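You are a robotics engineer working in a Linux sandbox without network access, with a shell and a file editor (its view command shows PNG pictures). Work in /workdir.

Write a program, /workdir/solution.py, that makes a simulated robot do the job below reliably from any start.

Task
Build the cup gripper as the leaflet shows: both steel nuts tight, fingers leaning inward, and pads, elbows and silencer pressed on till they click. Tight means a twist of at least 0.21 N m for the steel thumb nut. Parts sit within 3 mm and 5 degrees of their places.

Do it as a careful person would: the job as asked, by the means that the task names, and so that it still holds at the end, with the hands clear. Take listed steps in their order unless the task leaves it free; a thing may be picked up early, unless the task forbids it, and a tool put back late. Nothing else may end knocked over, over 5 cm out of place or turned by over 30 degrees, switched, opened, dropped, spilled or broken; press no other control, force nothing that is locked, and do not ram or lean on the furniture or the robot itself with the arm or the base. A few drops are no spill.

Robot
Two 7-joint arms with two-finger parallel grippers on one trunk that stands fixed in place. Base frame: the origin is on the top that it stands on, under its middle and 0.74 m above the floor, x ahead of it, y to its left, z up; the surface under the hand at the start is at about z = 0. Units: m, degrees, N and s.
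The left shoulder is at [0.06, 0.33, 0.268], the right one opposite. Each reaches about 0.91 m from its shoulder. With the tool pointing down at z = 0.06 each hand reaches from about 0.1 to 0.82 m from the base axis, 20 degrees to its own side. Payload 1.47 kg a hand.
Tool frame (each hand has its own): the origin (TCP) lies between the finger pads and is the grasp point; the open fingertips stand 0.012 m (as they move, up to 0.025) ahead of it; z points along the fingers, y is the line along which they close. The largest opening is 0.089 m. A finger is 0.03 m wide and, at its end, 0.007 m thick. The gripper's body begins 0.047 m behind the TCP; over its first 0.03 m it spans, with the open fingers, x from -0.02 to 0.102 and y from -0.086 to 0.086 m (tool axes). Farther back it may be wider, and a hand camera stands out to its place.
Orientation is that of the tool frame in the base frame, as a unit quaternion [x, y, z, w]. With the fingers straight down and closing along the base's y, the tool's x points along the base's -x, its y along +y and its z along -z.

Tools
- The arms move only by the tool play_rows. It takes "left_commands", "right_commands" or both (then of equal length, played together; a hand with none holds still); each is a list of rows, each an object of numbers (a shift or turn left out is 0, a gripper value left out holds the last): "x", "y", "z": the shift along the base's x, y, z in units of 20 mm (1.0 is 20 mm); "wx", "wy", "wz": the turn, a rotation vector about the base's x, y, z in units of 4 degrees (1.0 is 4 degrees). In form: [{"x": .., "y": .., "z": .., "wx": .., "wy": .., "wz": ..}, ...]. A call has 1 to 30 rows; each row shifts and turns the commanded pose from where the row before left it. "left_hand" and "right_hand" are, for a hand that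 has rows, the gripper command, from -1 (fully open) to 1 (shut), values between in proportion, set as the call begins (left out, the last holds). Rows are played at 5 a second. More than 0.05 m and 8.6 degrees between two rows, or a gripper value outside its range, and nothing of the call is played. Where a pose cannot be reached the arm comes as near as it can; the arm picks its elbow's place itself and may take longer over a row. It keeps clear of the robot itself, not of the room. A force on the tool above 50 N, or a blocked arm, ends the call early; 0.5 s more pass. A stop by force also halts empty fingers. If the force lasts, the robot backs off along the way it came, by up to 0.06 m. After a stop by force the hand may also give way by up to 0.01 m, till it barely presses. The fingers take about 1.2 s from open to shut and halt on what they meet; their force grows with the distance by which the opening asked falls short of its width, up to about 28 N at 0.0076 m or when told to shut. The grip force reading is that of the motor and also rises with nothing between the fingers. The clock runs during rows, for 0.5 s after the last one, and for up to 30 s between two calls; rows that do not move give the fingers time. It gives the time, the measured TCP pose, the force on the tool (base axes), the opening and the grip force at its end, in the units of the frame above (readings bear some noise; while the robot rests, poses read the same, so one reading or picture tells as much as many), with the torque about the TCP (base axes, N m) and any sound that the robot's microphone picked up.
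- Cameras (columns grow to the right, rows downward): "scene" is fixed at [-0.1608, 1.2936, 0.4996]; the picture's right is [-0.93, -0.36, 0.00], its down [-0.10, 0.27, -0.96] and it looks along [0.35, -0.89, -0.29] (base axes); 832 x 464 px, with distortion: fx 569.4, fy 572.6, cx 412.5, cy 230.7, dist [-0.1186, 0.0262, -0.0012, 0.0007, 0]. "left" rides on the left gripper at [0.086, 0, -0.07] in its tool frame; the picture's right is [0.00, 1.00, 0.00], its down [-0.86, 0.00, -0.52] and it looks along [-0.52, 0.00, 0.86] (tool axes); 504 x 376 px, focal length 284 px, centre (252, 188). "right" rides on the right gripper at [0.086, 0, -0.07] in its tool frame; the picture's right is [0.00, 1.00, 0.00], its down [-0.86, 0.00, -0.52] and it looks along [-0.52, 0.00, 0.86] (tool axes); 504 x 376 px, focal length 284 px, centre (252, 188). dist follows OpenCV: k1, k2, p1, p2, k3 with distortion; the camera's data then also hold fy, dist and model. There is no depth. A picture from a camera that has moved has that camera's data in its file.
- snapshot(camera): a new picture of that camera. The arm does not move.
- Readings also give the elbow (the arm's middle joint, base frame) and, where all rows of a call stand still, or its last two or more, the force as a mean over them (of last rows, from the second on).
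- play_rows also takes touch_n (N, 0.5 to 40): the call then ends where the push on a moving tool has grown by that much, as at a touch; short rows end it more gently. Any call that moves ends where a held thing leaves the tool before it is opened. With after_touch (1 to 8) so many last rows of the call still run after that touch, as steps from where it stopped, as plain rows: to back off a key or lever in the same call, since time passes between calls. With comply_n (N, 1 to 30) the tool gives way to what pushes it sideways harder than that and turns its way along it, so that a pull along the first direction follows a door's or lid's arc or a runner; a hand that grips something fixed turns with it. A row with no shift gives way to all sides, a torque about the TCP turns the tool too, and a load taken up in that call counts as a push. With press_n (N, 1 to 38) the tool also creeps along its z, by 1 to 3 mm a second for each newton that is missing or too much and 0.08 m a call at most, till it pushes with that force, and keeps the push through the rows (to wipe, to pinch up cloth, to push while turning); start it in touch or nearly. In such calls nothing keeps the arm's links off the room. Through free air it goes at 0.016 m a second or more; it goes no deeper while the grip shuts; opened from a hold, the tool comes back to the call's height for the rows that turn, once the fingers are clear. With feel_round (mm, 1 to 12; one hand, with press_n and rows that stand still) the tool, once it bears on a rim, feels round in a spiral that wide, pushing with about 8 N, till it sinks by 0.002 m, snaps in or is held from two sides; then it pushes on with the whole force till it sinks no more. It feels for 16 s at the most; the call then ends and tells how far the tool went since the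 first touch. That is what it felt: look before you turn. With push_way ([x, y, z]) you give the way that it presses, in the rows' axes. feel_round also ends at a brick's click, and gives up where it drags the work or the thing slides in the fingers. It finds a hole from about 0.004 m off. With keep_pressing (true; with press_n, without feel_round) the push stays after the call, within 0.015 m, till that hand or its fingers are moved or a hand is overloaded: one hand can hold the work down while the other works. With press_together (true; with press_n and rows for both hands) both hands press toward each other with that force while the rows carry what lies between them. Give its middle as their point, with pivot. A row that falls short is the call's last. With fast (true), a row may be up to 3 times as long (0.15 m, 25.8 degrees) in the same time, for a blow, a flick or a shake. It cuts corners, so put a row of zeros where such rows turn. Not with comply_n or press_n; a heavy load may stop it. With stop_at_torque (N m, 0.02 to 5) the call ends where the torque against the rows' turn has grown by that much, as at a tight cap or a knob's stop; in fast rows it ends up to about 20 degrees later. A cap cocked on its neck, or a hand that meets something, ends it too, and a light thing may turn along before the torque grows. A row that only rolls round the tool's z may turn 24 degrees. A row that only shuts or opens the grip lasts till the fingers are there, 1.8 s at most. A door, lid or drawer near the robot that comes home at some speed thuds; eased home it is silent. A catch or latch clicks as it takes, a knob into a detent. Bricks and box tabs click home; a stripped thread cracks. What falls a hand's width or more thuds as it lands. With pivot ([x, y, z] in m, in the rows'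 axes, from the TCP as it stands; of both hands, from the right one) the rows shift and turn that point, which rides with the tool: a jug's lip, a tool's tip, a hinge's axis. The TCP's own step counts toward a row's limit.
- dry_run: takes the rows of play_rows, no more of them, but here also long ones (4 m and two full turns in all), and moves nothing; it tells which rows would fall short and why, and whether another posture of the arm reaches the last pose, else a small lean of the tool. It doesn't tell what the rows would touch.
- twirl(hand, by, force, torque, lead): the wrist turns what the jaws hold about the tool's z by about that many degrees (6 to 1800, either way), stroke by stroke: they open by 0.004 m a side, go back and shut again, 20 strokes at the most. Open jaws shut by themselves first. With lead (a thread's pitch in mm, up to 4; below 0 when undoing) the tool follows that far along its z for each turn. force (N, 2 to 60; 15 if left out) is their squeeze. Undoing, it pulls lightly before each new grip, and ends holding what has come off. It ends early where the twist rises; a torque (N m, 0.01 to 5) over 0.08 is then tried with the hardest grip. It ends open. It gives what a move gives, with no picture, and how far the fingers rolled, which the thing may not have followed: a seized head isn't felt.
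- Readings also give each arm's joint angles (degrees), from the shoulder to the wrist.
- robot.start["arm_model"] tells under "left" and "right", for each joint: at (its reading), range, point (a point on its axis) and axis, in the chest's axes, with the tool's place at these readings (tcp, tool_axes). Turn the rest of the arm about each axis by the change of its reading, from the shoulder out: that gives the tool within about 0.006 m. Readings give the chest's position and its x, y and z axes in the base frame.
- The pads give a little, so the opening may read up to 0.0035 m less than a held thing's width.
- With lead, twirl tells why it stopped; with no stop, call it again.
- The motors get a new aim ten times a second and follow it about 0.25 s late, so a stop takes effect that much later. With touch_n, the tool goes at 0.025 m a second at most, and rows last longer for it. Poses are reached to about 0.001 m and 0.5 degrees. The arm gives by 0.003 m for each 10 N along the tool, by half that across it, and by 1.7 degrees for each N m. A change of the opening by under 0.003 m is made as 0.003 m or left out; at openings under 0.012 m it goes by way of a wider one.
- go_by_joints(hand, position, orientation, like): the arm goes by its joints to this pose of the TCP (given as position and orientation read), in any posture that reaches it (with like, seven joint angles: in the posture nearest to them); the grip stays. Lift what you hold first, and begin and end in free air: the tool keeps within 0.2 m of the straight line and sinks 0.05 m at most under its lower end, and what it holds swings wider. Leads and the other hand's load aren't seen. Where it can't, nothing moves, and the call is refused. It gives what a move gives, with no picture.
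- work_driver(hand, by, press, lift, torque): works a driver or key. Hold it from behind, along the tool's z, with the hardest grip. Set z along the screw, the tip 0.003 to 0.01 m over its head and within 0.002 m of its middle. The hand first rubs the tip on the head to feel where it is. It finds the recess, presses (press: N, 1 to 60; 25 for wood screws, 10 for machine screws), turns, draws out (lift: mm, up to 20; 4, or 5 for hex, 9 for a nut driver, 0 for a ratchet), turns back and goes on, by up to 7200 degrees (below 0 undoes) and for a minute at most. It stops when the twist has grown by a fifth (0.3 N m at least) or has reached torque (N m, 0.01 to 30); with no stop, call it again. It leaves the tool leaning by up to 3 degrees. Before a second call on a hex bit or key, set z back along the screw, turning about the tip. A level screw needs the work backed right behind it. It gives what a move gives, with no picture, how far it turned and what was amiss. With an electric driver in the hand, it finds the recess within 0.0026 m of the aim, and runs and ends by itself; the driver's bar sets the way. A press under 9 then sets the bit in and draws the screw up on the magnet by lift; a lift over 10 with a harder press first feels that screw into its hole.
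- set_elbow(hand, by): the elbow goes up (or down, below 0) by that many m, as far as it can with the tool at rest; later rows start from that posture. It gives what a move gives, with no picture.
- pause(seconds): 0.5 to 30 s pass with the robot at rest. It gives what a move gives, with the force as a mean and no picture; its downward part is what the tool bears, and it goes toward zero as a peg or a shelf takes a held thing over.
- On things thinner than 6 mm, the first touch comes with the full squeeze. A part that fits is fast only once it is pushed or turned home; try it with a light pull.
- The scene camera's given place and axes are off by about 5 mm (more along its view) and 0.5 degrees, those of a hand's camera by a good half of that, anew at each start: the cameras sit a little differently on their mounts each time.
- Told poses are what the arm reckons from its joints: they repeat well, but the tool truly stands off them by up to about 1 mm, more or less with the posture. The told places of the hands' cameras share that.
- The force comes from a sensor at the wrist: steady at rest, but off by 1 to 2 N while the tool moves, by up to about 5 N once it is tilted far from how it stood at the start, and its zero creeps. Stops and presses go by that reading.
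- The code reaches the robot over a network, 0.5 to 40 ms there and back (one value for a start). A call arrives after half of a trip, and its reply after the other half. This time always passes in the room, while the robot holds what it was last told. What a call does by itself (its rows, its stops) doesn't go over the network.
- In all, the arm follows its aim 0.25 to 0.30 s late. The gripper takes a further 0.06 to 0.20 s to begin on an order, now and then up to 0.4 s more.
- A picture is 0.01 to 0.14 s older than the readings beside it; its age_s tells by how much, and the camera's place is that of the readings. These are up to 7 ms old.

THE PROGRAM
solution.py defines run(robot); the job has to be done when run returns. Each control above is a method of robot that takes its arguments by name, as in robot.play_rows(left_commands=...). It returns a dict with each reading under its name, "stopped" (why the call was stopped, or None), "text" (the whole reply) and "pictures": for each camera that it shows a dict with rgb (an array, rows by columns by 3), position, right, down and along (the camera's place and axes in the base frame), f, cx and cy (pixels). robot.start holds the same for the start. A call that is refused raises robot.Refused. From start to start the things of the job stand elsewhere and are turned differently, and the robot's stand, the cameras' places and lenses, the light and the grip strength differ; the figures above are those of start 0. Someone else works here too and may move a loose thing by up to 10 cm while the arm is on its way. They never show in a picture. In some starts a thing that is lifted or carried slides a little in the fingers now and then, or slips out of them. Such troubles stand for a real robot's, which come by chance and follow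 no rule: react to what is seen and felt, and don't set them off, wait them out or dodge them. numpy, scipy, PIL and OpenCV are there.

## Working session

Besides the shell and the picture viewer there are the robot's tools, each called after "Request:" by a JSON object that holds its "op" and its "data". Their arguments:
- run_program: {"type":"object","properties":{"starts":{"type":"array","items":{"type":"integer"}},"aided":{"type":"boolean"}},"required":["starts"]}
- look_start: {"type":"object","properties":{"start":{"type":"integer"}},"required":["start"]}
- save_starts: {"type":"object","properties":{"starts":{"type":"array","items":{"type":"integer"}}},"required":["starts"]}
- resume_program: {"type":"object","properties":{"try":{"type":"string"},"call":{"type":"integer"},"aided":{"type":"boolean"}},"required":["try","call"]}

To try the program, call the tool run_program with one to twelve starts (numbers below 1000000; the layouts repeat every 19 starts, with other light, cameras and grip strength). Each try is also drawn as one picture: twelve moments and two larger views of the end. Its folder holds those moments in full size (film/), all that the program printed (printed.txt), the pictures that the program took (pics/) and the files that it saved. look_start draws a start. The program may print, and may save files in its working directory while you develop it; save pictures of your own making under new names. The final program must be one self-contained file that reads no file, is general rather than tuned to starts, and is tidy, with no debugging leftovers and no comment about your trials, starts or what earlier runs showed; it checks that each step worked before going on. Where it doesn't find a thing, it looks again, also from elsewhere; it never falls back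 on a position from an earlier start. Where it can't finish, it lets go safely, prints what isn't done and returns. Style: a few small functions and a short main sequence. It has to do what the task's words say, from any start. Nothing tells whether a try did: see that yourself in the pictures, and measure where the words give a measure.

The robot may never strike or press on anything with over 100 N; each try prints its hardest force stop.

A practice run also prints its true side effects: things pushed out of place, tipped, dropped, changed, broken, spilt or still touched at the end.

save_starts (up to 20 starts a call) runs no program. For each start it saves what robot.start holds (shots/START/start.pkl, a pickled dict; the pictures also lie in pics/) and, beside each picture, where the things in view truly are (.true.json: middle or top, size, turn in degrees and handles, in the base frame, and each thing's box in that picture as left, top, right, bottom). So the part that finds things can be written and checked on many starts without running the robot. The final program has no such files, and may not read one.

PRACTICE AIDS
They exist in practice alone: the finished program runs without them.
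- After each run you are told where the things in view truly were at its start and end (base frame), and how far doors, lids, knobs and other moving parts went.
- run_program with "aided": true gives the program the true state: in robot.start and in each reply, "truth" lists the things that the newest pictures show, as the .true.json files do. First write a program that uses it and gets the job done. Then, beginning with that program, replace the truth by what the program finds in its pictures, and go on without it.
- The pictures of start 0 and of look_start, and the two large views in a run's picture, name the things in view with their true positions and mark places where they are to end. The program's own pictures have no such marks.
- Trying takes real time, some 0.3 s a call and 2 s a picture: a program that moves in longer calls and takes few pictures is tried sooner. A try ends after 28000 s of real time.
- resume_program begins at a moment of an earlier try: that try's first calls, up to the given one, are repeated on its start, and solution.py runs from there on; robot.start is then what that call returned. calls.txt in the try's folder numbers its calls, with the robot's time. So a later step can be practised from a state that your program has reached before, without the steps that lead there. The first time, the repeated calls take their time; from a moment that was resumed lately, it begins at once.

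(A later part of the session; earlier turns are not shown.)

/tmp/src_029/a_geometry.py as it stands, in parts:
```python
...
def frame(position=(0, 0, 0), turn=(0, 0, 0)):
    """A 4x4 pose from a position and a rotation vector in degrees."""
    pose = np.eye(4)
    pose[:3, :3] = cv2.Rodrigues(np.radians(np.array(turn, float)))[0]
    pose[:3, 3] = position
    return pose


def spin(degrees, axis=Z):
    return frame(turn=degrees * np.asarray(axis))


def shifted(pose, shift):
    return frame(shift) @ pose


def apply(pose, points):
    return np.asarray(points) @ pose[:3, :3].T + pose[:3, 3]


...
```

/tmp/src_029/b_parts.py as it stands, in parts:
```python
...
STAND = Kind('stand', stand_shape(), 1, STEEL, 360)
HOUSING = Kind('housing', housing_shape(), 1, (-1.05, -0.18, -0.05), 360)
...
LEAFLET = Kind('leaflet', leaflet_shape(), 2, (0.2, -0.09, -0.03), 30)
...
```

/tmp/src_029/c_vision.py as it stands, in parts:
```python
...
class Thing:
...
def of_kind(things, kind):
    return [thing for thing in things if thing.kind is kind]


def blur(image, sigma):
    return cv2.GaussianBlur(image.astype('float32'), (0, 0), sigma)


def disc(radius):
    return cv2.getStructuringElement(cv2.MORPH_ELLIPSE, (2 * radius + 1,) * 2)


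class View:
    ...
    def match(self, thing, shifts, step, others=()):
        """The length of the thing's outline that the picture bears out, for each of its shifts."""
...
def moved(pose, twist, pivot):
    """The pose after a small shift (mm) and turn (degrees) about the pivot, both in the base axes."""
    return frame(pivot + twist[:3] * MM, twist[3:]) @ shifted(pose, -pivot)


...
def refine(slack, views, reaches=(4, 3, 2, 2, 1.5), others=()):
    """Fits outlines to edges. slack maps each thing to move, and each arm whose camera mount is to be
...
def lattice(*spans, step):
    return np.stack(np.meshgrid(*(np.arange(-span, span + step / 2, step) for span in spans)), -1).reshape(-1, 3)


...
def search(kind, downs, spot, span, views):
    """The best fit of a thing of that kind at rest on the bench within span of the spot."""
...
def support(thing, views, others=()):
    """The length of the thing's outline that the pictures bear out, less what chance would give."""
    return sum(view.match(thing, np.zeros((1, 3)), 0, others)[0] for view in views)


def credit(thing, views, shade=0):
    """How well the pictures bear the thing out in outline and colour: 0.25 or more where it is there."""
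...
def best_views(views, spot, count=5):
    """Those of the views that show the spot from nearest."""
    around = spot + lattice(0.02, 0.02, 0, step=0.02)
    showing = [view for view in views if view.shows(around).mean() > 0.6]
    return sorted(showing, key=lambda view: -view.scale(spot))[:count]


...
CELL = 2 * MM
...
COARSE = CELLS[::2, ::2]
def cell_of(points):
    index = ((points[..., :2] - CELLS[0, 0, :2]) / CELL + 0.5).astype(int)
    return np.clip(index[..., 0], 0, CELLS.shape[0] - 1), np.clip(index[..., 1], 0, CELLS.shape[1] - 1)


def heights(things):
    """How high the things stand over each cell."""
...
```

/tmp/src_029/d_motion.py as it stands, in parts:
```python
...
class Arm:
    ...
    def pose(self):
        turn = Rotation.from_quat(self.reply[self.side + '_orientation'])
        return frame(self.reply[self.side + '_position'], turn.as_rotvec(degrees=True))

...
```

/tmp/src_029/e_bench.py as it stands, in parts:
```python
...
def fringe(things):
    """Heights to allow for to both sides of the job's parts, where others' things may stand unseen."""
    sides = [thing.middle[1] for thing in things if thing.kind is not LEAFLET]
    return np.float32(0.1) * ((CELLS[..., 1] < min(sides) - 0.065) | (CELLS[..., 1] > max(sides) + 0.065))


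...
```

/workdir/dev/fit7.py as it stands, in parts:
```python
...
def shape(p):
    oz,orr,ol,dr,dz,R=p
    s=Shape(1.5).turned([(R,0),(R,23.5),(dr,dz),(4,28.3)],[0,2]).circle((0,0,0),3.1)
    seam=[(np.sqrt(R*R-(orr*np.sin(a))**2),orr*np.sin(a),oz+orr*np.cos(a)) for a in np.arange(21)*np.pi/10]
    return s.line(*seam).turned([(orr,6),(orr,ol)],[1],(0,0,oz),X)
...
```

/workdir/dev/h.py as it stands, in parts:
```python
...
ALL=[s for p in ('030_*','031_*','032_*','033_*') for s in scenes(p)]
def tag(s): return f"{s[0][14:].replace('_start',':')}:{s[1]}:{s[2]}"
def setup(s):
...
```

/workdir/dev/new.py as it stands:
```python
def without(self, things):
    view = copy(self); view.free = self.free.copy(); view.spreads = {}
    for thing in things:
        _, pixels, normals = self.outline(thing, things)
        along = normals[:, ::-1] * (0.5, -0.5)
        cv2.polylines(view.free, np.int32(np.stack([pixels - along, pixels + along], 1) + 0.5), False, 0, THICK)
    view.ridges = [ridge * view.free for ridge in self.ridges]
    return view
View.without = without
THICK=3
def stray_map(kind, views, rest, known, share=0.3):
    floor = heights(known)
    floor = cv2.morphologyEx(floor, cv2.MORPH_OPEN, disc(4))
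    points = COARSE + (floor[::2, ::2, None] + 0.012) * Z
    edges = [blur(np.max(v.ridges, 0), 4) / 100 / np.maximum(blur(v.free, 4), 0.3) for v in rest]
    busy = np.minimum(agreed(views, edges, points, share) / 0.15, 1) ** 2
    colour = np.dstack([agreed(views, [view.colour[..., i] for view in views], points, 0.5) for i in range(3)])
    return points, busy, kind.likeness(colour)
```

View /tmp/a.png

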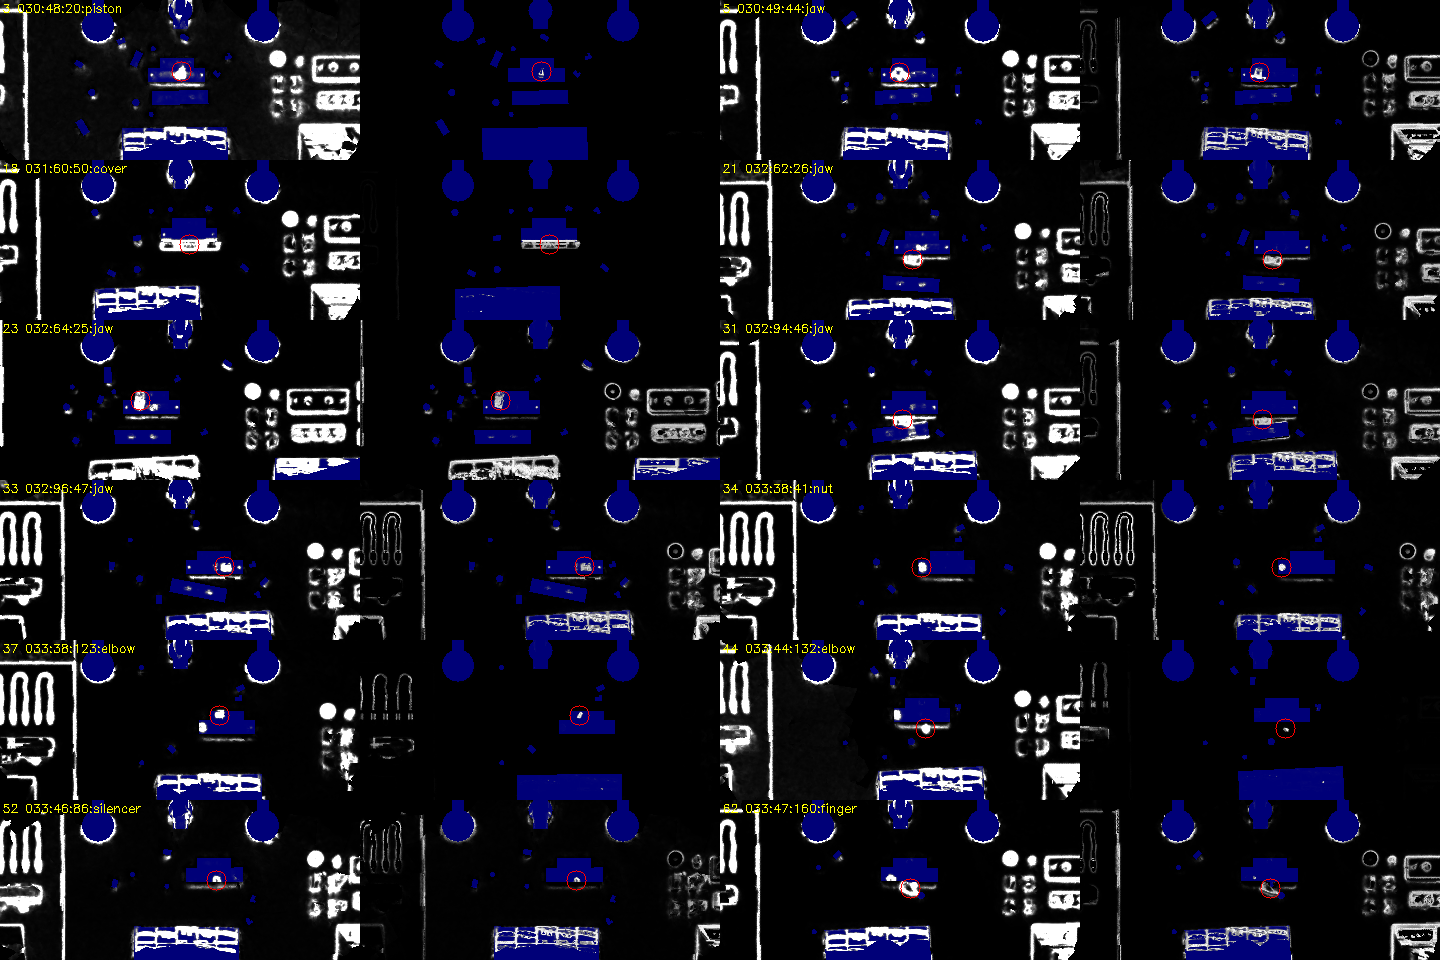

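```bash
cd /workdir && export OMP_NUM_THREADS=1 OPENBLAS_NUM_THREADS=1 && cat >> dev/new.py <<'E'

def stray_spots(kind, views, rest, known, fringe):
    points, busy, like = stray_map(kind, views, rest, known)
    size = kind.shape.radius / (2 * CELL)
    alike = busy * like * (cv2.dilate(heights(of_kind(known, LEAFLET) + of_kind(known, STAND)), disc(8))[::2, ::2] == 0)
    level = blur(alike, size / 2.5) * np.exp(-(np.linalg.norm(COARSE - of_kind(known, HOUSING)[0].middle, axis=2) / 0.55) ** 4)
    level *= np.where(fringe[::2, ::2] > 0, 0.3, 1)
    peaks = (level == cv2.dilate(level, disc(round(size / 2) + 4))) & (level > 0.01)
    order = np.argsort(-level[peaks])
    return points[peaks][order], level[peaks][order]
E
cat > dev/t42.py <<'E'
exec(open('/workdir/dev/h.py').read()); exec(open('/workdir/dev/new.py').read())
for i in eval(sys.argv[1]):
    s=ALL[i]; b,views,kind,c=setup(s); known=b.things+[b.stand]
    if not c: continue
    rest=[v.without(known) for v in views]
    P,L=stray_spots(kind,views,rest,known,b.fringe)
    out=[]
    for x in c:
        d=np.linalg.norm((P-x['centre'])[:,:2],axis=1); k=np.argmax(d<max(0.025,kind.shape.radius*0.6)) if (d<max(0.025,kind.shape.radius*0.6)).any() else d.argmin()
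        out.append(f"rank {k} L {L[k]:.2f} off {((P[k]-x['centre'])*1000).round()}")
    print(i,tag(s),' | '.join(out),'  all',L[:5],flush=True)
E
(python dev/t42.py "range(0,91,2)" > /tmp/o1 & python dev/t42.py "range(1,91,2)" > /tmp/o2; wait); sort -n /tmp/o1 /tmp/o2
```

```text
0 030:44:21:piston rank 0 L 0.32 off [-3.  0.  0.]   all [0.32]
1 030:46:20:piston rank 0 L 0.25 off [-1.  2. -8.]   all [0.25]
2 030:47:20:piston rank 0 L 0.31 off [-2. -1. -5.]   all [0.31]
3 030:48:20:piston rank 0 L 0.24 off [ 7. -1.  4.]   all [0.24]
4 030:49:20:piston rank 0 L 0.31 off [-2. -6.  0.]   all [0.31]
5 030:49:44:jaw rank 0 L 0.44 off [11. -3.  1.]   all [0.44 0.13 0.11 0.08 0.08]
6 030:50:20:piston rank 0 L 0.15 off [0. 2. 0.]   all [0.15]
7 030:51:20:piston rank 0 L 0.28 off [ 0. -3. -4.]   all [0.28]
8 031:52:67:cover rank 0 L 0.22 off [-1. -3.  6.]   all [0.22]
9 031:53:31:cover rank 0 L 0.21 off [0. 4. 6.]   all [0.21]
10 031:54:34:cover rank 0 L 0.22 off [2. 4. 6.]   all [0.22]
11 031:54:53:cover rank 0 L 0.23 off [2. 2. 6.]   all [0.23]
12 031:54:72:cover rank 0 L 0.20 off [ 6. 18.  6.]   all [0.2]
13 031:55:31:cover rank 0 L 0.21 off [ 0. -6.  6.]   all [0.21]
14 031:56:32:cover rank 1 L 0.01 off [  8. -37.  24.]   all [0.02 0.01]
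15 031:58:32:cover rank 0 L 0.02 off [ 5. 81.  5.]   all [0.02]
16 031:59:48:cover rank 0 L 0.21 off [  2. -10.   6.]   all [0.21]
17 031:60:31:cover rank 0 L 0.22 off [ 1. -2.  6.]   all [0.22]
18 031:60:50:cover rank 0 L 0.17 off [ -5. -10. -15.]   all [0.17]
19 032:61:24:jaw rank 0 L 0.51 off [ 2.  6. -3.]   all [0.51 0.13 0.08 0.07 0.06]
20 032:61:52:jaw rank 0 L 0.44 off [-2. -8. -2.]   all [0.44 0.12 0.09 0.09 0.08]
21 032:62:26:jaw rank 0 L 0.50 off [ 4. -2. -9.]   all [0.5  0.12 0.09 0.08 0.08]
22 032:62:68:jaw rank 0 L 0.41 off [-5. -2. -1.]   all [0.41 0.21 0.13 0.1  0.1 ]
23 032:64:25:jaw rank 2 L 0.43 off [  5.  -7. -10.]   all [0.73 0.45 0.43 0.12 0.1 ]
24 032:64:45:jaw rank 3 L 0.39 off [  9.  -3. -10.] | rank 2 L 0.41 off [-6. -4. -1.]   all [0.73 0.41 0.41 0.39 0.36]
25 032:77:44:jaw rank 0 L 0.46 off [ 6. -7. -2.]   all [0.46 0.14 0.14 0.12 0.1 ]
26 032:78:25:jaw rank 0 L 0.50 off [-12.  -9.  -1.]   all [0.5  0.12 0.11 0.07 0.07]
27 032:78:49:jaw rank 0 L 0.40 off [ 7. -1. -1.]   all [0.4  0.16 0.11 0.11 0.1 ]
28 032:92:27:jaw rank 0 L 0.57 off [-3.  2. -1.]   all [0.57 0.17 0.15 0.15 0.13]
29 032:92:52:jaw rank 0 L 0.53 off [-6.  1. -1.]   all [0.53 0.14 0.14 0.1  0.09]
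30 032:94:23:jaw rank 0 L 0.58 off [ 2. -3. -9.]   all [0.58 0.1  0.1  0.09 0.07]
31 032:94:46:jaw rank 0 L 0.44 off [  5.   6. -13.]   all [0.44 0.12 0.1  0.08 0.07]
32 032:96:24:jaw rank 0 L 0.48 off [-7. -5. -9.]   all [0.48 0.15 0.14 0.12 0.07]
33 032:96:47:jaw rank 0 L 0.33 off [ 4.  4. -3.]   all [0.33 0.1  0.09 0.08 0.08]
34 033:38:41:nut rank 0 L 0.77 off [ 1. -1. -6.]   all [0.77 0.22 0.21 0.14 0.13]
35 033:38:73:nut rank 0 L 0.83 off [0. 1. 1.] | rank 1 L 0.80 off [ 1.  3. -6.]   all [0.83 0.8  0.3  0.24 0.21]
36 033:38:97:silencer rank 0 L 0.63 off [-1. -4.  2.]   all [0.63 0.59 0.17 0.16 0.11]
37 033:38:123:elbow rank 0 L 0.53 off [1. 1. 4.]   all [0.53]
38 033:38:144:elbow rank 1 L 0.31 off [ 5.  2. -2.] | rank 0 L 0.52 off [1. 1. 4.]   all [0.52 0.31 0.01 0.01]
39 033:38:163:finger rank 0 L 0.27 off [  1. -55. -31.]   all [0.27 0.11 0.11 0.11 0.08]
40 033:38:286:pad rank 0 L 0.68 off [-1.  1.  1.]   all [0.68]
41 033:44:55:nut rank 0 L 0.77 off [-1. -1. -5.]   all [0.77 0.43 0.36 0.3  0.23]
42 033:44:87:nut rank 0 L 0.86 off [-1.  1.  1.] | rank 1 L 0.77 off [-1. -1. -6.]   all [0.86 0.77 0.35 0.3  0.28]
43 033:44:107:silencer rank 0 L 0.67 off [3. 7. 2.]   all [0.67 0.44 0.12 0.1  0.1 ]
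44 033:44:132:elbow rank 0 L 0.38 off [ 4.  3. -2.]   all [0.38 0.02 0.02 0.01 0.01]
45 033:44:157:elbow rank 0 L 0.44 off [5. 4. 5.]   all [0.44 0.02 0.01 0.01]
47 033:44:200:finger rank 0 L 0.44 off [  6. -19.   1.]   all [0.44 0.26 0.2  0.13 0.12]
48 033:44:225:pad rank 0 L 0.62 off [1. 2. 1.]   all [0.62 0.01]
49 033:44:251:pad rank 0 L 0.47 off [3. 1. 1.]   all [0.47 0.04]
50 033:46:37:nut rank 0 L 0.75 off [-8. -2. -3.]   all [0.75 0.33 0.32 0.31 0.27]
51 033:46:62:nut rank 0 L 0.86 off [-1.  3.  1.]   all [0.86 0.27 0.22 0.21 0.2 ]
52 033:46:86:silencer rank 0 L 0.43 off [-4.  3. -5.]   all [0.43 0.19 0.18 0.17 0.16]
53 033:46:152:elbow rank 0 L 0.43 off [ -6.   8. -11.]   all [0.43 0.01]
54 033:46:171:finger rank 0 L 0.47 off [18. 12.  1.]   all [0.47 0.18 0.09 0.09 0.08]
55 033:46:196:finger rank 0 L 0.45 off [-11.  11.  -4.]   all [0.45 0.15 0.1  0.09 0.07]
56 033:46:219:pad rank 0 L 0.59 off [-4. -3. -5.]   all [0.59 0.02 0.02]
57 033:47:52:nut rank 0 L 0.83 off [ 1. -4. -3.]   all [0.83 0.27 0.23 0.19 0.15]
58 033:47:75:nut rank 0 L 0.86 off [-3. -2.  1.]   all [0.86 0.38 0.25 0.25 0.24]
59 033:47:95:silencer rank 0 L 0.49 off [2. 2. 2.]   all [0.49 0.13 0.12 0.1  0.08]
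60 033:47:120:elbow rank 0 L 0.53 off [ 0. -6.  3.]   all [0.53 0.02]
61 033:47:141:elbow rank 0 L 0.55 off [ 0. -6.  2.] | rank 1 L 0.28 off [ 3.  3. -2.]   all [0.55 0.28 0.02 0.01 0.01]
62 033:47:160:finger rank 0 L 0.28 off [  4. -21.  -2.]   all [0.28 0.19 0.08 0.06 0.06]
63 033:47:185:finger rank 0 L 0.31 off [ -1.   2. -26.]   all [0.31 0.13 0.06 0.06 0.06]
64 033:47:207:pad rank 0 L 0.68 off [ 1. -2. -1.]   all [0.68 0.01]
65 033:47:230:pad rank 0 L 0.58 off [-1.  1. -1.]   all [0.58 0.01]
66 033:48:54:nut rank 0 L 0.85 off [ 0. -2.  1.]   all [0.85 0.33 0.22 0.21 0.2 ]
67 033:48:76:nut rank 0 L 0.82 off [ 5.  1. -3.]   all [0.82 0.32 0.31 0.27 0.25]
68 033:48:104:silencer rank 0 L 0.70 off [ 3. -5.  2.]   all [0.7  0.27 0.23 0.11 0.07]
69 033:48:129:elbow rank 0 L 0.51 off [ 5. -3. -1.]   all [0.51 0.02 0.01]
70 033:48:150:elbow rank 0 L 0.54 off [ 1. -3.  6.] | rank 1 L 0.34 off [4. 1. 5.]   all [0.54 0.34 0.01 0.01]
71 033:48:175:finger rank 0 L 0.45 off [ 3. 14.  4.]   all [0.45 0.22 0.21 0.1  0.09]
72 033:48:270:pad rank 0 L 0.62 off [-2. -3.  1.]   all [0.62]
73 033:49:37:nut rank 0 L 0.78 off [-6.  0.  1.]   all [0.78 0.31 0.27 0.19 0.17]
74 033:49:132:silencer rank 0 L 0.28 off [-3. 13.  2.]   all [0.28 0.25 0.14 0.14 0.1 ]
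75 033:49:152:elbow rank 0 L 0.61 off [-6.  2.  5.]   all [0.61 0.01 0.01]
76 033:49:176:elbow rank 0 L 0.50 off [5. 2. 5.]   all [0.5  0.01]
77 033:49:201:finger rank 0 L 0.44 off [1. 4. 4.]   all [0.44 0.12 0.08 0.08 0.08]
78 033:49:226:finger rank 0 L 0.12 off [  3. -21.  -5.]   all [0.12 0.1  0.06 0.06 0.05]
79 033:49:246:pad rank 0 L 0.52 off [ 2. -4. -1.]   all [0.52]
80 033:50:32:nut rank 0 L 0.72 off [-1. -2.  2.]   all [0.72 0.39 0.18 0.15 0.14]
81 033:50:132:silencer rank 0 L 0.70 off [-3.  2.  2.]   all [0.7  0.33 0.2  0.19 0.13]
82 033:50:163:elbow rank 0 L 0.58 off [-4.  0.  5.]   all [0.58 0.06]
83 033:50:189:elbow rank 0 L 0.53 off [0. 5. 5.]   all [0.53 0.01 0.01 0.01]
84 033:50:214:finger rank 2 L 0.27 off [26.  8.  4.]   all [0.36 0.35 0.27 0.13 0.09]
85 033:50:309:pad rank 0 L 0.11 off [  1.  -3. -10.]   all [0.11]
86 033:51:75:nut rank 0 L 0.83 off [ 0. -3.  1.]   all [0.83 0.55 0.55 0.48 0.27]
87 033:51:97:nut rank 0 L 0.71 off [-3.  1.  1.]   all [0.71 0.17 0.17 0.17 0.16]
88 033:51:117:silencer rank 0 L 0.66 off [ 1. -2.  2.]   all [0.66 0.47 0.45 0.12 0.11]
89 033:51:162:elbow rank 0 L 0.30 off [ 4. -3. -2.]   all [0.3  0.02 0.01 0.01 0.01]
90 033:51:258:finger rank 0 L 0.41 off [3. 4. 1.]   all [0.41 0.4  0.38 0.24 0.22]
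```

```bash
cd /workdir && export OMP_NUM_THREADS=1 OPENBLAS_NUM_THREADS=1 && cat >> dev/new.py <<'E'

def centred(kind, turn, point):
    return Thing(kind, shifted(turn, point - apply(turn, kind.shape.middle)))

def search_askew(kind, spot, views, others, N=400):
    chance = np.random.default_rng(0)
    turns = [spin(yaw) @ kind.rest(down) for down in kind.downs + kind.tumbles for yaw in range(0, 360, 15)]
    turns += [frame(turn=turn) for turn in Rotation.random(N if kind.sweep else N // 4, chance).as_rotvec(degrees=True)]
    tries = [centred(kind, turn, spot) for turn in turns]
    step, spans, wobble = kind.shape.radius / 8, np.array([5, 5, 4]), 10
    for keep in (16, 10, 6):
        for thing in tries:
            shifts = lattice(*spans * step, step=step)
            shifts[:, 2] += max(0, -apply(thing.pose, kind.shape.corners)[:, 2].min() - shifts[:, 2].min() - step / 2)
            matches = sum(view.match(thing, shifts, step, others) for view in views)
            thing.pose, thing.score = shifted(thing.pose, shifts[matches.argmax()]), matches.max()
        best = sorted(tries, key=lambda thing: -thing.score)[:keep]
        tries = best + [Thing(kind, moved(thing.pose, np.r_[0, 0, 0, chance.normal(0, wobble, 3)], thing.middle)) for thing in best for _ in range(12)]
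        step, spans, wobble = step / 1.6, np.array([2, 2, 2]), wobble / 1.6
    for thing in best:
        refine({thing: (5, 5, 5, 8, 8, 8)}, views, (3, 3, 2, 2, 1.5, 1.5), others)
    return max(best, key=lambda thing: support(thing, views, others))
E
cat > dev/t43.py <<'E'
exec(open('/workdir/dev/h.py').read()); exec(open('/workdir/dev/new.py').read())
tilt=lambda t: np.degrees(np.arccos(np.clip(t.pose[2,2],-1,1)))
for i in eval(sys.argv[1]):
    s=ALL[i]; b,views,kind,c=setup(s); known=b.things+[b.stand]
    if not c: continue
    rest=[v.without(known) for v in views]
    P,L=stray_spots(kind,views,rest,known,b.fringe)
    x=c[-1]; k=np.linalg.norm((P-x['centre'])[:,:2],axis=1).argmin(); spot=P[k]
    near=best_views(views,spot,6); nr=[rest[views.index(v)] for v in near]
    t0=time.time(); A=search_askew(kind,spot,nr,b.things); t1=time.time()
    B=search(kind,kind.downs+kind.tumbles,spot,max(0.03,0.4*kind.shape.radius),nr); t2=time.time()
    def f(t):
        cor=apply(t.pose,kind.shape.corners); mid=(cor.min(0)+cor.max(0))/2
        return f"off {np.linalg.norm(mid-x['centre'])*1000:4.1f} t{tilt(t):3.0f} sup {support(t,nr,b.things)*1000:4.0f} sc {t.score:.2f} cr {credit(t,nr):.2f}"
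    print(i,tag(s),f"t{x['tilt']} z{x['centre'][2]*1000:.0f} | A",f(A),f'{t1-t0:.0f}s | B',f(B),f'{t2-t1:.0f}s',flush=True)
E
(python dev/t43.py "[0,2,5,18,21,24,33,37,44,52,56,62,71,78]" > /tmp/o1 & python dev/t43.py "[1,3,12,20,23,31,34,38,49,53,60,69,80,87]" > /tmp/o2; wait); sort -n /tmp/o1 /tmp/o2
```

```text
0 030:44:21:piston t106 z12 | A off  7.1 t101 sup  581 sc 0.43 cr 0.43 8s | B off  6.9 t105 sup  514 sc 0.38 cr 0.38 1s
1 030:46:20:piston t77 z20 | A off  4.3 t 77 sup  414 sc 0.56 cr 0.56 7s | B off  5.7 t105 sup  108 sc 0.23 cr 0.23 1s
2 030:47:20:piston t84 z17 | A off  6.2 t 78 sup  452 sc 0.42 cr 0.42 7s | B off  5.6 t105 sup  244 sc 0.27 cr 0.27 1s
3 030:48:20:piston t79 z43 | A off  4.1 t 79 sup  316 sc 0.35 cr 0.35 7s | B off 29.3 t105 sup    0 sc 0.17 cr 0.16 1s
5 030:49:44:jaw t64 z46 | A off  6.3 t 72 sup  719 sc 0.43 cr 0.43 33s | B off 22.9 t118 sup  223 sc 0.31 cr 0.31 11s
12 031:54:72:cover t0 z6 | A off  1.0 t  1 sup 4233 sc 0.69 cr 0.69 32s | B off  0.9 t  0 sup 4221 sc 0.66 cr 0.66 1s
18 031:60:50:cover t59 z27 | A off  1.3 t120 sup 3580 sc 0.70 cr 0.70 30s | B off 24.8 t  0 sup 1230 sc 0.33 cr 0.33 1s
20 032:61:52:jaw t103 z25 | A off 10.6 t103 sup  777 sc 0.45 cr 0.45 34s | B off 16.4 t103 sup  281 sc 0.23 cr 0.23 10s
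21 032:62:26:jaw t0 z21 | A off  0.9 t  1 sup  941 sc 0.49 cr 0.49 34s | B off  0.9 t  0 sup  926 sc 0.48 cr 0.48 10s
23 032:64:25:jaw t0 z57 | A off  0.6 t  1 sup  833 sc 0.50 cr 0.50 36s | B off 32.4 t130 sup  170 sc 0.29 cr 0.29 10s
24 032:64:45:jaw t103 z13 | A off 10.1 t101 sup  996 sc 0.47 cr 0.47 33s | B off 10.4 t103 sup  968 sc 0.43 cr 0.43 9s
31 032:94:46:jaw t29 z25 | A off  6.8 t 29 sup 1066 sc 0.57 cr 0.57 32s | B off  8.3 t  0 sup  626 sc 0.31 cr 0.31 9s
33 032:96:47:jaw t10 z50 | A off  3.0 t 10 sup  682 sc 0.59 cr 0.59 31s | B off 44.5 t  0 sup  232 sc 0.16 cr 0.08 10s
34 033:38:41:nut t0 z66 | A off  0.7 t  4 sup  442 sc 0.54 cr 0.54 8s | B off 53.9 t 90 sup   -5 sc 0.13 cr 0.13 1s
37 033:38:123:elbow t91 z23 | A off  2.5 t 92 sup  394 sc 0.51 cr 0.51 18s | B off 14.0 t 90 sup  135 sc 0.26 cr 0.26 3s
38 033:38:144:elbow t91 z23 | A off  2.7 t 93 sup  427 sc 0.53 cr 0.53 17s | B off 13.1 t 90 sup  157 sc 0.28 cr 0.28 2s
44 033:44:132:elbow t0 z14 | A off  1.6 t  1 sup  432 sc 0.49 cr 0.49 18s | B off  1.4 t  0 sup  423 sc 0.48 cr 0.48 2s
49 033:44:251:pad t90 z11 | A off  2.2 t 92 sup  225 sc 0.34 cr 0.34 6s | B off  0.9 t 90 sup  215 sc 0.32 cr 0.32 0s
52 033:46:86:silencer t0 z66 | A off  4.7 t178 sup  198 sc 0.36 cr 0.36 7s | B off 57.9 t180 sup    0 sc 0.20 cr 0.20 0s
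53 033:46:152:elbow t86 z38 | A off  3.4 t 96 sup  214 sc 0.47 cr 0.47 17s | B off 26.9 t 90 sup   -1 sc 0.17 cr 0.17 2s
56 033:46:219:pad t47 z17 | A off  0.8 t 44 sup  319 sc 0.66 cr 0.66 5s | B off  6.9 t 90 sup  192 sc 0.25 cr 0.25 0s
60 033:47:120:elbow t91 z57 | A off  2.6 t 88 sup  336 sc 0.57 cr 0.57 18s | B off 50.0 t 90 sup   -2 sc 0.10 cr 0.10 2s
62 033:47:160:finger t85 z14 | A off  3.6 t 86 sup  691 sc 0.65 cr 0.65 25s | B off  4.6 t 90 sup  646 sc 0.51 cr 0.51 8s
69 033:48:129:elbow t41 z61 | A off  2.5 t 39 sup  158 sc 0.55 cr 0.55 17s | B off 47.5 t  0 sup    0 sc 0.14 cr 0.08 2s
71 033:48:175:finger t109 z8 | A off  8.3 t108 sup  705 sc 0.43 cr 0.43 24s | B off  8.4 t109 sup  705 sc 0.42 cr 0.42 8s
78 033:49:226:finger t87 z64 | A off  2.7 t 85 sup  780 sc 0.57 cr 0.57 26s | B off 48.0 t109 sup  121 sc 0.30 cr 0.30 7s
80 033:50:32:nut t0 z59 | A off  1.3 t  9 sup  393 sc 0.52 cr 0.52 8s | B off 46.2 t 59 sup   -4 sc 0.12 cr 0.00 1s
87 033:51:97:nut t0 z59 | A off  1.6 t  5 sup  442 sc 0.56 cr 0.56 8s | B off 52.2 t  0 sup    7 sc 0.13 cr 0.13 1s
```

```bash
cd /workdir && export OMP_NUM_THREADS=1 OPENBLAS_NUM_THREADS=1 && cat > dev/t44.py <<'E'
exec(open('/workdir/dev/h.py').read()); exec(open('/workdir/dev/new.py').read())
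tilt=lambda t: np.degrees(np.arccos(np.clip(t.pose[2,2],-1,1)))
for i in eval(sys.argv[1]):
    s=ALL[i]; b,views,kind,c=setup(s); known=b.things+[b.stand]
    rest=[v.without(known) for v in views]
    P,L=stray_spots(kind,views,rest,known,b.fringe)
    for spot,l in zip(P[:4],L):
        near=best_views(views,spot,6); nr=[rest[views.index(v)] for v in near]
        if len(near)<2: continue
        A=search_askew(kind,spot,nr,b.things)
        B=search(kind,kind.downs+kind.tumbles,spot,max(0.03,0.4*kind.shape.radius),nr)
        def f(t): return f"off {min([np.linalg.norm(t.middle-x['centre'])*1000 for x in c]+[999]):5.1f} t{tilt(t):3.0f} sup {support(t,nr,b.things)*1000:4.0f} sc {t.score:.2f} cr {credit(t,nr):.2f}"
        print(i,tag(s),(spot*1000).round(),f"L{l:.2f} n{len(near)} fr{b.fringe[cell_of(spot)]>0:d} | A",f(A),'| B',f(B),flush=True)
E
(python dev/t44.py "[23,41,46,52,74,86,39]" > /tmp/o1 & python dev/t44.py "[22,50,78,84,88,90,80]" > /tmp/o2; wait); sort -s -n -k1,1 /tmp/o1 /tmp/o2
```

```text
Still running in the background as job /tmp/bash_jobs.1000/9f2472b45451 (pid 25946).
```

```bash
cd /workdir && cat /tmp/bash_jobs.1000/9f2472b45451/stdout | cut -c1-170; grep -A22 "===== cover" runs/031_start52/log.txt | cut -c1-260
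```

```text
22 032:62:68:jaw [232. -16.  12.] L0.41 n6 fr0 | A off   1.3 t104 sup  907 sc 0.43 cr 0.43 | B off   1.0 t103 sup  892 sc 0.43 cr 0.43
22 032:62:68:jaw [328. 468.  12.] L0.21 n4 fr0 | A off 513.8 t135 sup  121 sc 0.20 cr 0.20 | B off 506.2 t118 sup  -38 sc 0.12 cr 0.12
22 032:62:68:jaw [ -72. -132.   12.] L0.13 n2 fr0 | A off 331.9 t 28 sup   67 sc 0.22 cr 0.16 | B off 350.2 t103 sup   11 sc 0.19 cr 0.15
22 032:62:68:jaw [-68. 172.  12.] L0.10 n3 fr0 | A off 359.7 t147 sup  158 sc 0.34 cr 0.12 | B off 399.8 t103 sup   48 sc 0.27 cr 0.07
23 032:64:25:jaw [560. -56.  12.] L0.73 n5 fr0 | A off 277.6 t153 sup  313 sc 0.24 cr 0.24 | B off 290.0 t130 sup  225 sc 0.24 cr 0.24
23 032:64:25:jaw [ 576. -264.   12.] L0.45 n5 fr0 | A off 288.5 t133 sup  263 sc 0.26 cr 0.26 | B off 288.8 t130 sup  194 sc 0.27 cr 0.27
23 032:64:25:jaw [ 284. -168.   47.] L0.43 n6 fr0 | A off   0.7 t  1 sup  833 sc 0.50 cr 0.50 | B off  43.0 t130 sup  170 sc 0.29 cr 0.29
23 032:64:25:jaw [148. 184.  12.] L0.12 n6 fr0 | A off 384.4 t128 sup  -46 sc 0.11 cr 0.11 | B off 395.1 t130 sup -109 sc 0.06 cr 0.06
39 033:38:163:finger [308.  88.  61.] L0.27 n6 fr0 | A off  72.5 t155 sup  110 sc 0.21 cr 0.21 | B off  79.3 t  0 sup   46 sc 0.15 cr 0.15
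39 033:38:163:finger [244. 152.  27.] L0.11 n6 fr0 | A off  87.4 t 90 sup  170 sc 0.30 cr 0.02 | B off  91.1 t 90 sup  108 sc 0.15 cr 0.00
39 033:38:163:finger [-64. -64.  12.] L0.11 n2 fr0 | A off 445.9 t114 sup  120 sc 0.39 cr 0.39 | B off 453.0 t 90 sup   79 sc 0.29 cr 0.29
39 033:38:163:finger [-68. 140.  12.] L0.11 n3 fr0 | A off 388.0 t116 sup  128 sc 0.30 cr 0.20 | B off 408.5 t 90 sup   36 sc 0.21 cr 0.10
41 033:44:55:nut [256. -16.  61.] L0.77 n6 fr0 | A off   1.1 t  5 sup  457 sc 0.51 cr 0.51 | B off  58.2 t  0 sup    0 sc 0.14 cr 0.00
41 033:44:55:nut [688. 216.  12.] L0.43 n3 fr0 | A off 471.1 t  0 sup    0 sc 1.00 cr 1.00 | B off 498.1 t 90 sup    0 sc 0.27 cr 0.27
41 033:44:55:nut [108. 168.  12.] L0.36 n6 fr0 | A off 256.5 t101 sup  101 sc 0.24 cr 0.24 | B off 256.1 t 90 sup  111 sc 0.18 cr 0.18
41 033:44:55:nut [308. 144.  12.] L0.30 n6 fr0 | A off 172.0 t 83 sup   24 sc 0.24 cr 0.06 | B off 183.6 t 90 sup  -20 sc 0.16 cr 0.08
46 033:44:176:finger [356.  40.  12.] L0.49 n6 fr0 | A off 999.0 t 90 sup  965 sc 0.55 cr 0.55 | B off 999.0 t 90 sup  961 sc 0.55 cr 0.55
46 033:44:176:finger [128. -32.  12.] L0.24 n6 fr0 | A off 999.0 t  0 sup  655 sc 0.59 cr 0.59 | B off 999.0 t  0 sup  660 sc 0.53 cr 0.53
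46 033:44:176:finger [256. 132.  48.] L0.21 n6 fr0 | A off 999.0 t 95 sup  208 sc 0.28 cr 0.28 | B off 999.0 t  0 sup  143 sc 0.24 cr 0.24
46 033:44:176:finger [256.  40.  48.] L0.21 n6 fr0 | A off 999.0 t 81 sup  228 sc 0.26 cr 0.26 | B off 999.0 t  0 sup  134 sc 0.20 cr 0.20
50 033:46:37:nut [128.  -8.  12.] L0.75 n6 fr0 | A off   1.1 t 87 sup  333 sc 0.47 cr 0.47 | B off   0.8 t 90 sup  326 sc 0.46 cr 0.46
50 033:46:37:nut [308. 196.  12.] L0.33 n6 fr0 | A off 265.4 t 68 sup   34 sc 0.23 cr 0.15 | B off 261.1 t 90 sup   -5 sc 0.13 cr 0.06
50 033:46:37:nut [  96. -104.   12.] L0.32 n5 fr0 | A off 106.9 t149 sup  142 sc 0.28 cr 0.28 | B off 108.0 t  0 sup   98 sc 0.24 cr 0.24
50 033:46:37:nut [308. 152.  12.] L0.31 n6 fr0 | A off 219.5 t 72 sup   44 sc 0.20 cr 0.09 | B off 253.6 t 90 sup   -4 sc 0.15 cr 0.15
52 033:46:86:silencer [276. 148.  61.] L0.43 n6 fr0 | A off   4.7 t178 sup  198 sc 0.36 cr 0.36 | B off  57.9 t180 sup    0 sc 0.20 cr 0.20
52 033:46:86:silencer [-112.   56.   12.] L0.19 n2 fr0 | A off 422.5 t 92 sup   95 sc 0.38 cr 0.23 | B off 427.8 t 90 sup   80 sc 0.47 cr 0.29
52 033:46:86:silencer [692. -80.  12.] L0.18 n2 fr0 | A off 466.3 t 90 sup    0 sc 1.00 cr 1.00 | B off 441.9 t 90 sup    0 sc 0.31 cr 0.31
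74 033:49:132:silencer [52. 52. 12.] L0.28 n5 fr0 | A off   0.7 t 97 sup  268 sc 0.49 cr 0.49 | B off   0.6 t 90 sup  243 sc 0.45 cr 0.45
74 033:49:132:silencer [-112.  -56.   12.] L0.14 n2 fr0 | A off 172.9 t 84 sup   42 sc 0.29 cr 0.29 | B off 175.4 t 90 sup   35 sc 0.25 cr 0.25
74 033:49:132:silencer [128.  76.  12.] L0.14 n6 fr0 | A off  67.9 t 86 sup  114 sc 0.29 cr 0.26 | B off  69.9 t 90 sup   96 sc 0.24 cr 0.23
78 033:49:226:finger [284.  28.  59.] L0.12 n6 fr0 | A off   1.5 t 85 sup  780 sc 0.57 cr 0.57 | B off  56.8 t109 sup  121 sc 0.30 cr 0.30
78 033:49:226:finger [284.  80.  59.] L0.10 n6 fr0 | A off   1.4 t 85 sup  779 sc 0.57 cr 0.57 | B off  56.8 t109 sup  123 sc 0.31 cr 0.31
78 033:49:226:finger [476. 540.  12.] L0.06 n5 fr1 | A off 558.5 t 82 sup  348 sc 0.29 cr 0.00 | B off 556.1 t 90 sup  240 sc 0.23 cr 0.23
78 033:49:226:finger [280. 508.  12.] L0.06 n5 fr1 | A off 465.1 t 81 sup  130 sc 0.23 cr 0.23 | B off 458.6 t  0 sup  -21 sc 0.16 cr 0.16
80 033:50:32:nut [ 324. -112.   61.] L0.72 n6 fr0 | A off   1.7 t  9 sup  393 sc 0.52 cr 0.52 | B off  48.3 t 59 sup   -4 sc 0.12 cr 0.00
80 033:50:32:nut [144. 156.  12.] L0.39 n6 fr0 | A off 332.4 t117 sup  120 sc 0.25 cr 0.25 | B off 338.6 t  0 sup   69 sc 0.16 cr 0.16
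80 033:50:32:nut [ 212. -216.   12.] L0.18 n6 fr0 | A off 177.5 t 25 sup   80 sc 0.31 cr 0.31 | B off 173.4 t 90 sup   49 sc 0.16 cr 0.14
80 033:50:32:nut [324. 396.  12.] L0.15 n5 fr1 | A off 501.2 t 98 sup   69 sc 0.28 cr 0.28 | B off 516.3 t 59 sup   18 sc 0.21 cr 0.21
84 033:50:214:finger [ 416. -184.   12.] L0.36 n6 fr0 | A off 325.3 t 18 sup  -64 sc 0.12 cr 0.12 | B off 321.3 t 87 sup  -92 sc 0.13 cr 0.13
84 033:50:214:finger [232. 136.  12.] L0.35 n6 fr0 | A off  84.6 t 89 sup  200 sc 0.19 cr 0.19 | B off  85.5 t 87 sup  132 sc 0.13 cr 0.13
84 033:50:214:finger [336. 120.  12.] L0.27 n6 fr0 | A off   1.6 t108 sup  661 sc 0.56 cr 0.56 | B off   0.4 t109 sup  624 sc 0.51 cr 0.51
84 033:50:214:finger [ -68. -128.   12.] L0.13 n3 fr0 | A off 466.2 t124 sup  133 sc 0.31 cr 0.31 | B off 448.5 t109 sup   41 sc 0.24 cr 0.17
86 033:51:75:nut [ 296. -160.   12.] L0.83 n6 fr0 | A off   1.6 t  4 sup  508 sc 0.42 cr 0.42 | B off   1.2 t  0 sup  512 sc 0.44 cr 0.44
86 033:51:75:nut [676. -44.  12.] L0.55 n2 fr0 | A off 377.0 t  0 sup    0 sc 1.00 cr 1.00 | B off 386.4 t 90 sup    0 sc 0.21 cr 0.21
86 033:51:75:nut [664.  32.  12.] L0.55 n2 fr0 | A off 392.6 t  0 sup    0 sc 1.00 cr 1.00 | B off 446.1 t 59 sup    0 sc 0.24 cr 0.24
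86 033:51:75:nut [ 636. -168.   12.] L0.48 n4 fr0 | A off 325.4 t  0 sup    0 sc 1.00 cr 1.00 | B off 351.6 t 90 sup    0 sc 0.13 cr 0.13
88 033:51:117:silencer [328. -48.  12.] L0.66 n6 fr0 | A off   0.9 t 90 sup  503 sc 0.54 cr 0.54 | B off   0.8 t 90 sup  503 sc 0.55 cr 0.55
88 033:51:117:silencer [ 640. -180.   12.] L0.47 n4 fr0 | A off 331.8 t 90 sup    0 sc 1.00 cr 1.00 | B off 344.8 t 90 sup    0 sc 0.10 cr 0.10
88 033:51:117:silencer [272.  64.  61.] L0.45 n6 fr0 | A off 131.0 t170 sup   84 sc 0.19 cr 0.19 | B off 110.6 t 90 sup  -19 sc 0.15 cr 0.15
88 033:51:117:silencer [684. 176.  12.] L0.12 n3 fr0 | A off 417.6 t 47 sup   44 sc 0.25 cr 0.17 | B off 440.5 t 90 sup   -3 sc 0.27 cr 0.20
90 033:51:258:finger [328. -72.  12.] L0.41 n6 fr0 | A off   1.4 t 92 sup  849 sc 0.52 cr 0.52 | B off   0.8 t 90 sup  827 sc 0.48 cr 0.48
90 033:51:258:finger [672. -40.  12.] L0.40 n2 fr0 | A off 310.5 t  0 sup    0 sc 1.00 cr 1.00 | B off 349.5 t 90 sup    0 sc 0.19 cr 0.19
90 033:51:258:finger [668.  32.  12.] L0.38 n2 fr0 | A off 314.5 t  0 sup    0 sc 1.00 cr 1.00 | B off 370.8 t 90 sup    0 sc 0.20 cr 0.20
90 033:51:258:finger [272.  64.  60.] L0.24 n6 fr0 | A off 145.6 t 25 sup   52 sc 0.15 cr 0.11 | B off 143.7 t  0 sup   30 sc 0.08 cr 0.08
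[ 245.2 c128] ===== cover
[ 245.2 c130] move cover [425.9  76.    6.3] left FINAL w56 pitch 0 skew 0 cost 0.0 pick [445.5 -34.8  24.5 -72.6   0.    0. ] place [508.8 -61.   60.6 -29.    0.1  -0.1] 0s 2 dry
[ 251.2 c134]   v28 confirm cover True 0.80 [-0.1 -0.3 -0. ] [ 0. -0. -0.]
[ 261.5 c141]   picked True opening 56.0 [ 20  11  15 134  -5  36 -69] elbow
[ 263.5 c142]     play_rows {} pos [376.6 -29.  114.5] F [-0.3, 0.3, -0.4] open 0.0151 | stopped in row 7 (left hand): the held thing left the tool; the commanded pose is now the measured one
[ 359.4 c194]   v46 housing 0.59 [ 0.3  0.5 -0.6] [ 0. -0.  0.] z -0.1
[ 359.4 c194] survey wall 0.740 hous(288,-114 0.59) leaf(606,590 0.85) leaf(622,-194 0.84) pad(374,-164 0.48) pad(466,-407 0.53) elbo(331,96 0.54) elbo(174,63 0.55) nut(182,-175 0.49) nut(464,-256 0.42) fing(326,-363 0.51) sile(142,174 0.53) fing(465,-500 0.43
[ 359.4 c196] move cover [410.8  17.8   6.2] left FINAL w56 pitch 0 skew 0 cost 0.0 pick [469.6 -41.7  24.3 -60.1   0.    0. ] place [508.5 -60.9  60.  -29.    0.2  -0. ] 0s 2 dry
[ 400.6 c201]   v47 confirm cover True 0.81 [-0.1 -0.6  0.7] [0.1 0.  0.1]
[ 410.9 c208]   picked True opening 56.0 [ 34  14   8 128  -3  38 -58] elbow
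[ 412.5 c209]     play_rows {} pos [383.9 -27.5 114.7] F [0.0, 0.4, 0.0] open 0.016 | stopped in row 5 (left hand): the held thing left the tool; the commanded pose is now the measured one
[ 508.1 c261]   v65 housing 0.55 [-0.3 -0.1  0.1] [ 0.  0. -0.] z -0.0
[ 508.1 c261] survey wall 0.724 hous(288,-115 0.55) leaf(606,590 0.85) leaf(622,-194 0.84) pad(374,-164 0.54) pad(466,-407 0.54) elbo(331,96 0.49) elbo(174,62 0.54) nut(181,-176 0.47) nut(464,-256 0.45) fing(326,-363 0.51) sile(142,173 0.54) fing(465,-499 0.43
[ 508.1 c263] move cover [410.5  17.8   6. ] right FINAL w56 pitch 0 skew 0 cost 0.0 pick [493.8  44.8  24.2  31.7  -0.    0. ] place [327.7  41.1  60.1  48.9  -0.1  -0.2] 0s 2 dry
[ 548.9 c268]   v66 confirm cover True 0.78 [-0.2  0.5  1.3] [ 0.1 -0.  -0.1]
[ 558.8 c275]   picked True opening 56.0 [ 25  19  20 123 -10  40 -24] elbow
[ 560.0 c276] DROP cover [103.7 132.3  59.5]
[ 661.9 c333]   v84 housing 0.55 [0.3 0.3 0.1] [-0.1 -0.  -0. ] z 0.1
[ 661.9 c333] survey wall 0.744 hous(288,-114 0.55) leaf(606,590 0.85) leaf(622,-194 0.84) pad(374,-164 0.54) pad(466,-407 0.53) elbo(331,96 0.52) elbo(174,62 0.51) nut(182,-176 0.45) nut(464,-255 0.44) fing(326,-362 0.52) sile(142,174 0.51) fing(465,-499 0.46
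[ 661.9 c333] TRUTH v67 cover [101.7 129.1   5.5] tilt 0 yaw -104.0
[ 661.9 c335] move cover [409.2  15.7   6.4] left FINAL w56 pitch 0 skew 0 cost 3.2 pick [469.8 -42.   24.6 118.2  -0.   -0. ] place [508.3 -60.9  60.2 -29.1   0.2  -0.1] 0s 2 dry
[ 703.2 c340]   v85 confirm cover True 0.48 [ 9.3  7.8 -0.3] [ 0.1 -0.  -0.1]
[ 703.2 c340]   picked False opening 70.4 [ 17  16  25 128 -11  38 126] elbow
```

```bash
cd /workdir && grep -A42 "===== cover" runs/031_start52/log.txt | tail -21 | cut -c1-260; python - <<'E'
import cv2,numpy as np
a=[cv2.resize(cv2.imread(f'/workdir/runs/031_start52/v{n:03d}.jpg'),None,fx=.6,fy=.6,interpolation=cv2.INTER_AREA) for n in (85,86)]
cv2.imwrite('/tmp/a.png',np.hstack(a))
E
cat runs/0{25,26,27,28,29}_*/log.txt | grep confirm | awk '{for(i=1;i<=NF;i++) if($i=="confirm"){s="";for(j=i+1;j<=NF;j++) s=s" "$j; print s}}' | tr -d '[]' | awk '{d=sqrt($4*$4+$5*$5); if(d>3.5||$2=="False") print $0, d}'
```

```text
[ 703.2 c340]   picked False opening 70.4 [ 17  16  25 128 -11  38 126] elbow
[ 703.2 c342] move cover [418.4  23.5   6.1] left FINAL w56 pitch 0 skew 0 cost 3.2 pick [471.6 -40.5  24.3 116.6   0.    0. ] place [508.3 -60.9  60.2 -29.1   0.2  -0.1] 0s 2 dry
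[ 707.5 c346]   v86 confirm cover True 0.48 [-0.  -0.3  0.1] [ 0. -0.  0.]
[ 717.5 c353]   picked True opening 56.0 [ 17  16  24 128 -11  38 125] elbow
[ 727.4 c356]   v87 load 0.10 [-0.1  0.2 11.8] [0.  0.  0.1]
[ 727.4 c356]   SEEK housing
[ 727.4 c356]   v87 housing 0.51 [ 13.6 -12.7  -0.2] [ 0.   0.2 -7.7] z -0.0
[ 727.4 c356]   seat [ 321.  -126.9   36. ] parent 0.51
[ 730.1 c358]     play_rows {'touch_n': 4} pos [ 320.6 -127.7  116.9] F [0.6, -1.4, -2.1] open 0.056 | stopped in row 3 (left hand): the force on the tool changed by as much as was asked; the commanded pose now lies on the row's line, as far along as the tool 
[ 730.1 c359]   v88 load 0.17 [0.  0.  1.5] [-0.  -0.   0.1]
[ 730.1 c359]   is_on False [-0.7 -1.4 43.6]
[ 731.8 c360]     play_rows {'press_n': 9} pos [ 321.2 -127.1  106. ] F [0.4, -1.1, 1.0] open 0.056 | 
[ 731.8 c361]   v89 load 0.18 [-0.  -0.   4.7] [0.  0.  0.1]
[ 731.8 c361]   is_on False [-0.2 -1.  28. ]
[ 733.5 c362]     play_rows {'press_n': 9} pos [ 321.  -127.2   98.5] F [2.3, -0.2, 1.7] open 0.056 | 
[ 733.5 c363]   v90 load 0.13 [ 0.  -0.  -1.2] [0.  0.  0.1]
[ 733.5 c363]   is_on False [-0.2 -1.1 21.7]
[ 735.2 c364]     play_rows {'press_n': 9} pos [ 321.3 -128.8   96.1] F [1.2, 0.1, 5.5] open 0.056 | 
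[ 735.2 c365]   v91 load 0.15 [-0.  0.  0.] [0.  0.  0.1]
[ 735.2 c365]   is_on False [-0.2 -2.7 19.3]
[ 737.0 c366]     play_rows {'press_n': 9} pos [ 321.4 -128.7   94.5] F [1.1, -0.1, 5.8] open 0.056 | 
 elbow False 0.08  2.7 29.7 -8.1 -14.5 100.2 80.8 29.8225
 elbow True 0.62 -4.4 -0.7 -0.   0. -0. 0.3 4.45533
 silencer True 0.65  3.2 -4.6 -0.  -0. -0. -0.5 5.60357
 piston False 0.12  8.5 -44.4 17.1 -88. 75. 67.9 45.2063
 elbow True 0.63 -4.5 1.5 -0.1 0. 0. 5.6 4.74342
 elbow True 0.46 -4.4 -1.9 -0.   -0. 0. -173.5 4.7927
 nut False 0.04 -13.3 23.5 8.7  66.8 29.9 -116.6 27.0026
 elbow True 0.57  6.2 3.2 -0.1  0. 0. -20.7 6.97711
 finger True 0.53  4.2 0.4 -0.2 -0. -0. -9.1 4.219
 jaw True 0.17 -32.9 -33.7 17.4  -22.2 -109.5 -61.9 47.0967
 jaw True 0.55 -34.6 42.9 -16.6  21.5 109.8 62.5 55.1142
 finger False 0.25 -78.3 38.7 15.1 -64.9 69.4 -73.3 87.3417
 nut False 0.53 -0.2 0.3 -0.2 -0. -0. -0. 0.360555
 elbow False 0.07 31.2 5.5 20.3  17.1 103.3 90.7 31.6811
 jaw False 0.17 -0.1 47.5 -0.   -0.1 0. 176.  47.5001
 elbow True 0.64  1.3 -4.3 0.1  0. -0. 1.9 4.49222
 piston False 0.09 -40.2 -14.9 17.   17.6 104. -12.7 42.8725
 elbow True 0.61 -4.5 -0.5 -0.1 -0. 0. 1.6 4.52769
 elbow True 0.51 -9.9 -1.8 -0.2 0. 0. 2.3 10.0623
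 elbow True 0.57  2.5 -5.2 -0.1 -0. -0. 0.4 5.76975
 pad False 0.02 -17.1 -4.7 9.9  65.1 71.7 -64.5 17.7341
 jaw True 0.21 54.3 48.3 29.2 125.3 -25.2 -56.3 72.6731
 jaw True 0.45  10.1 26.9 -28.6 -123.9 28.6 54.5 28.7336
 cover True 0.57 -34. 87.6 0.1 0. 0.2 2.7 93.9668
 silencer True 0.68  3. -2.1 0.7 -0. 0. 0.2 3.66197
 elbow True 0.69  1.1 -5.3 -0.1 -0. -0. 1.8 5.41295
```

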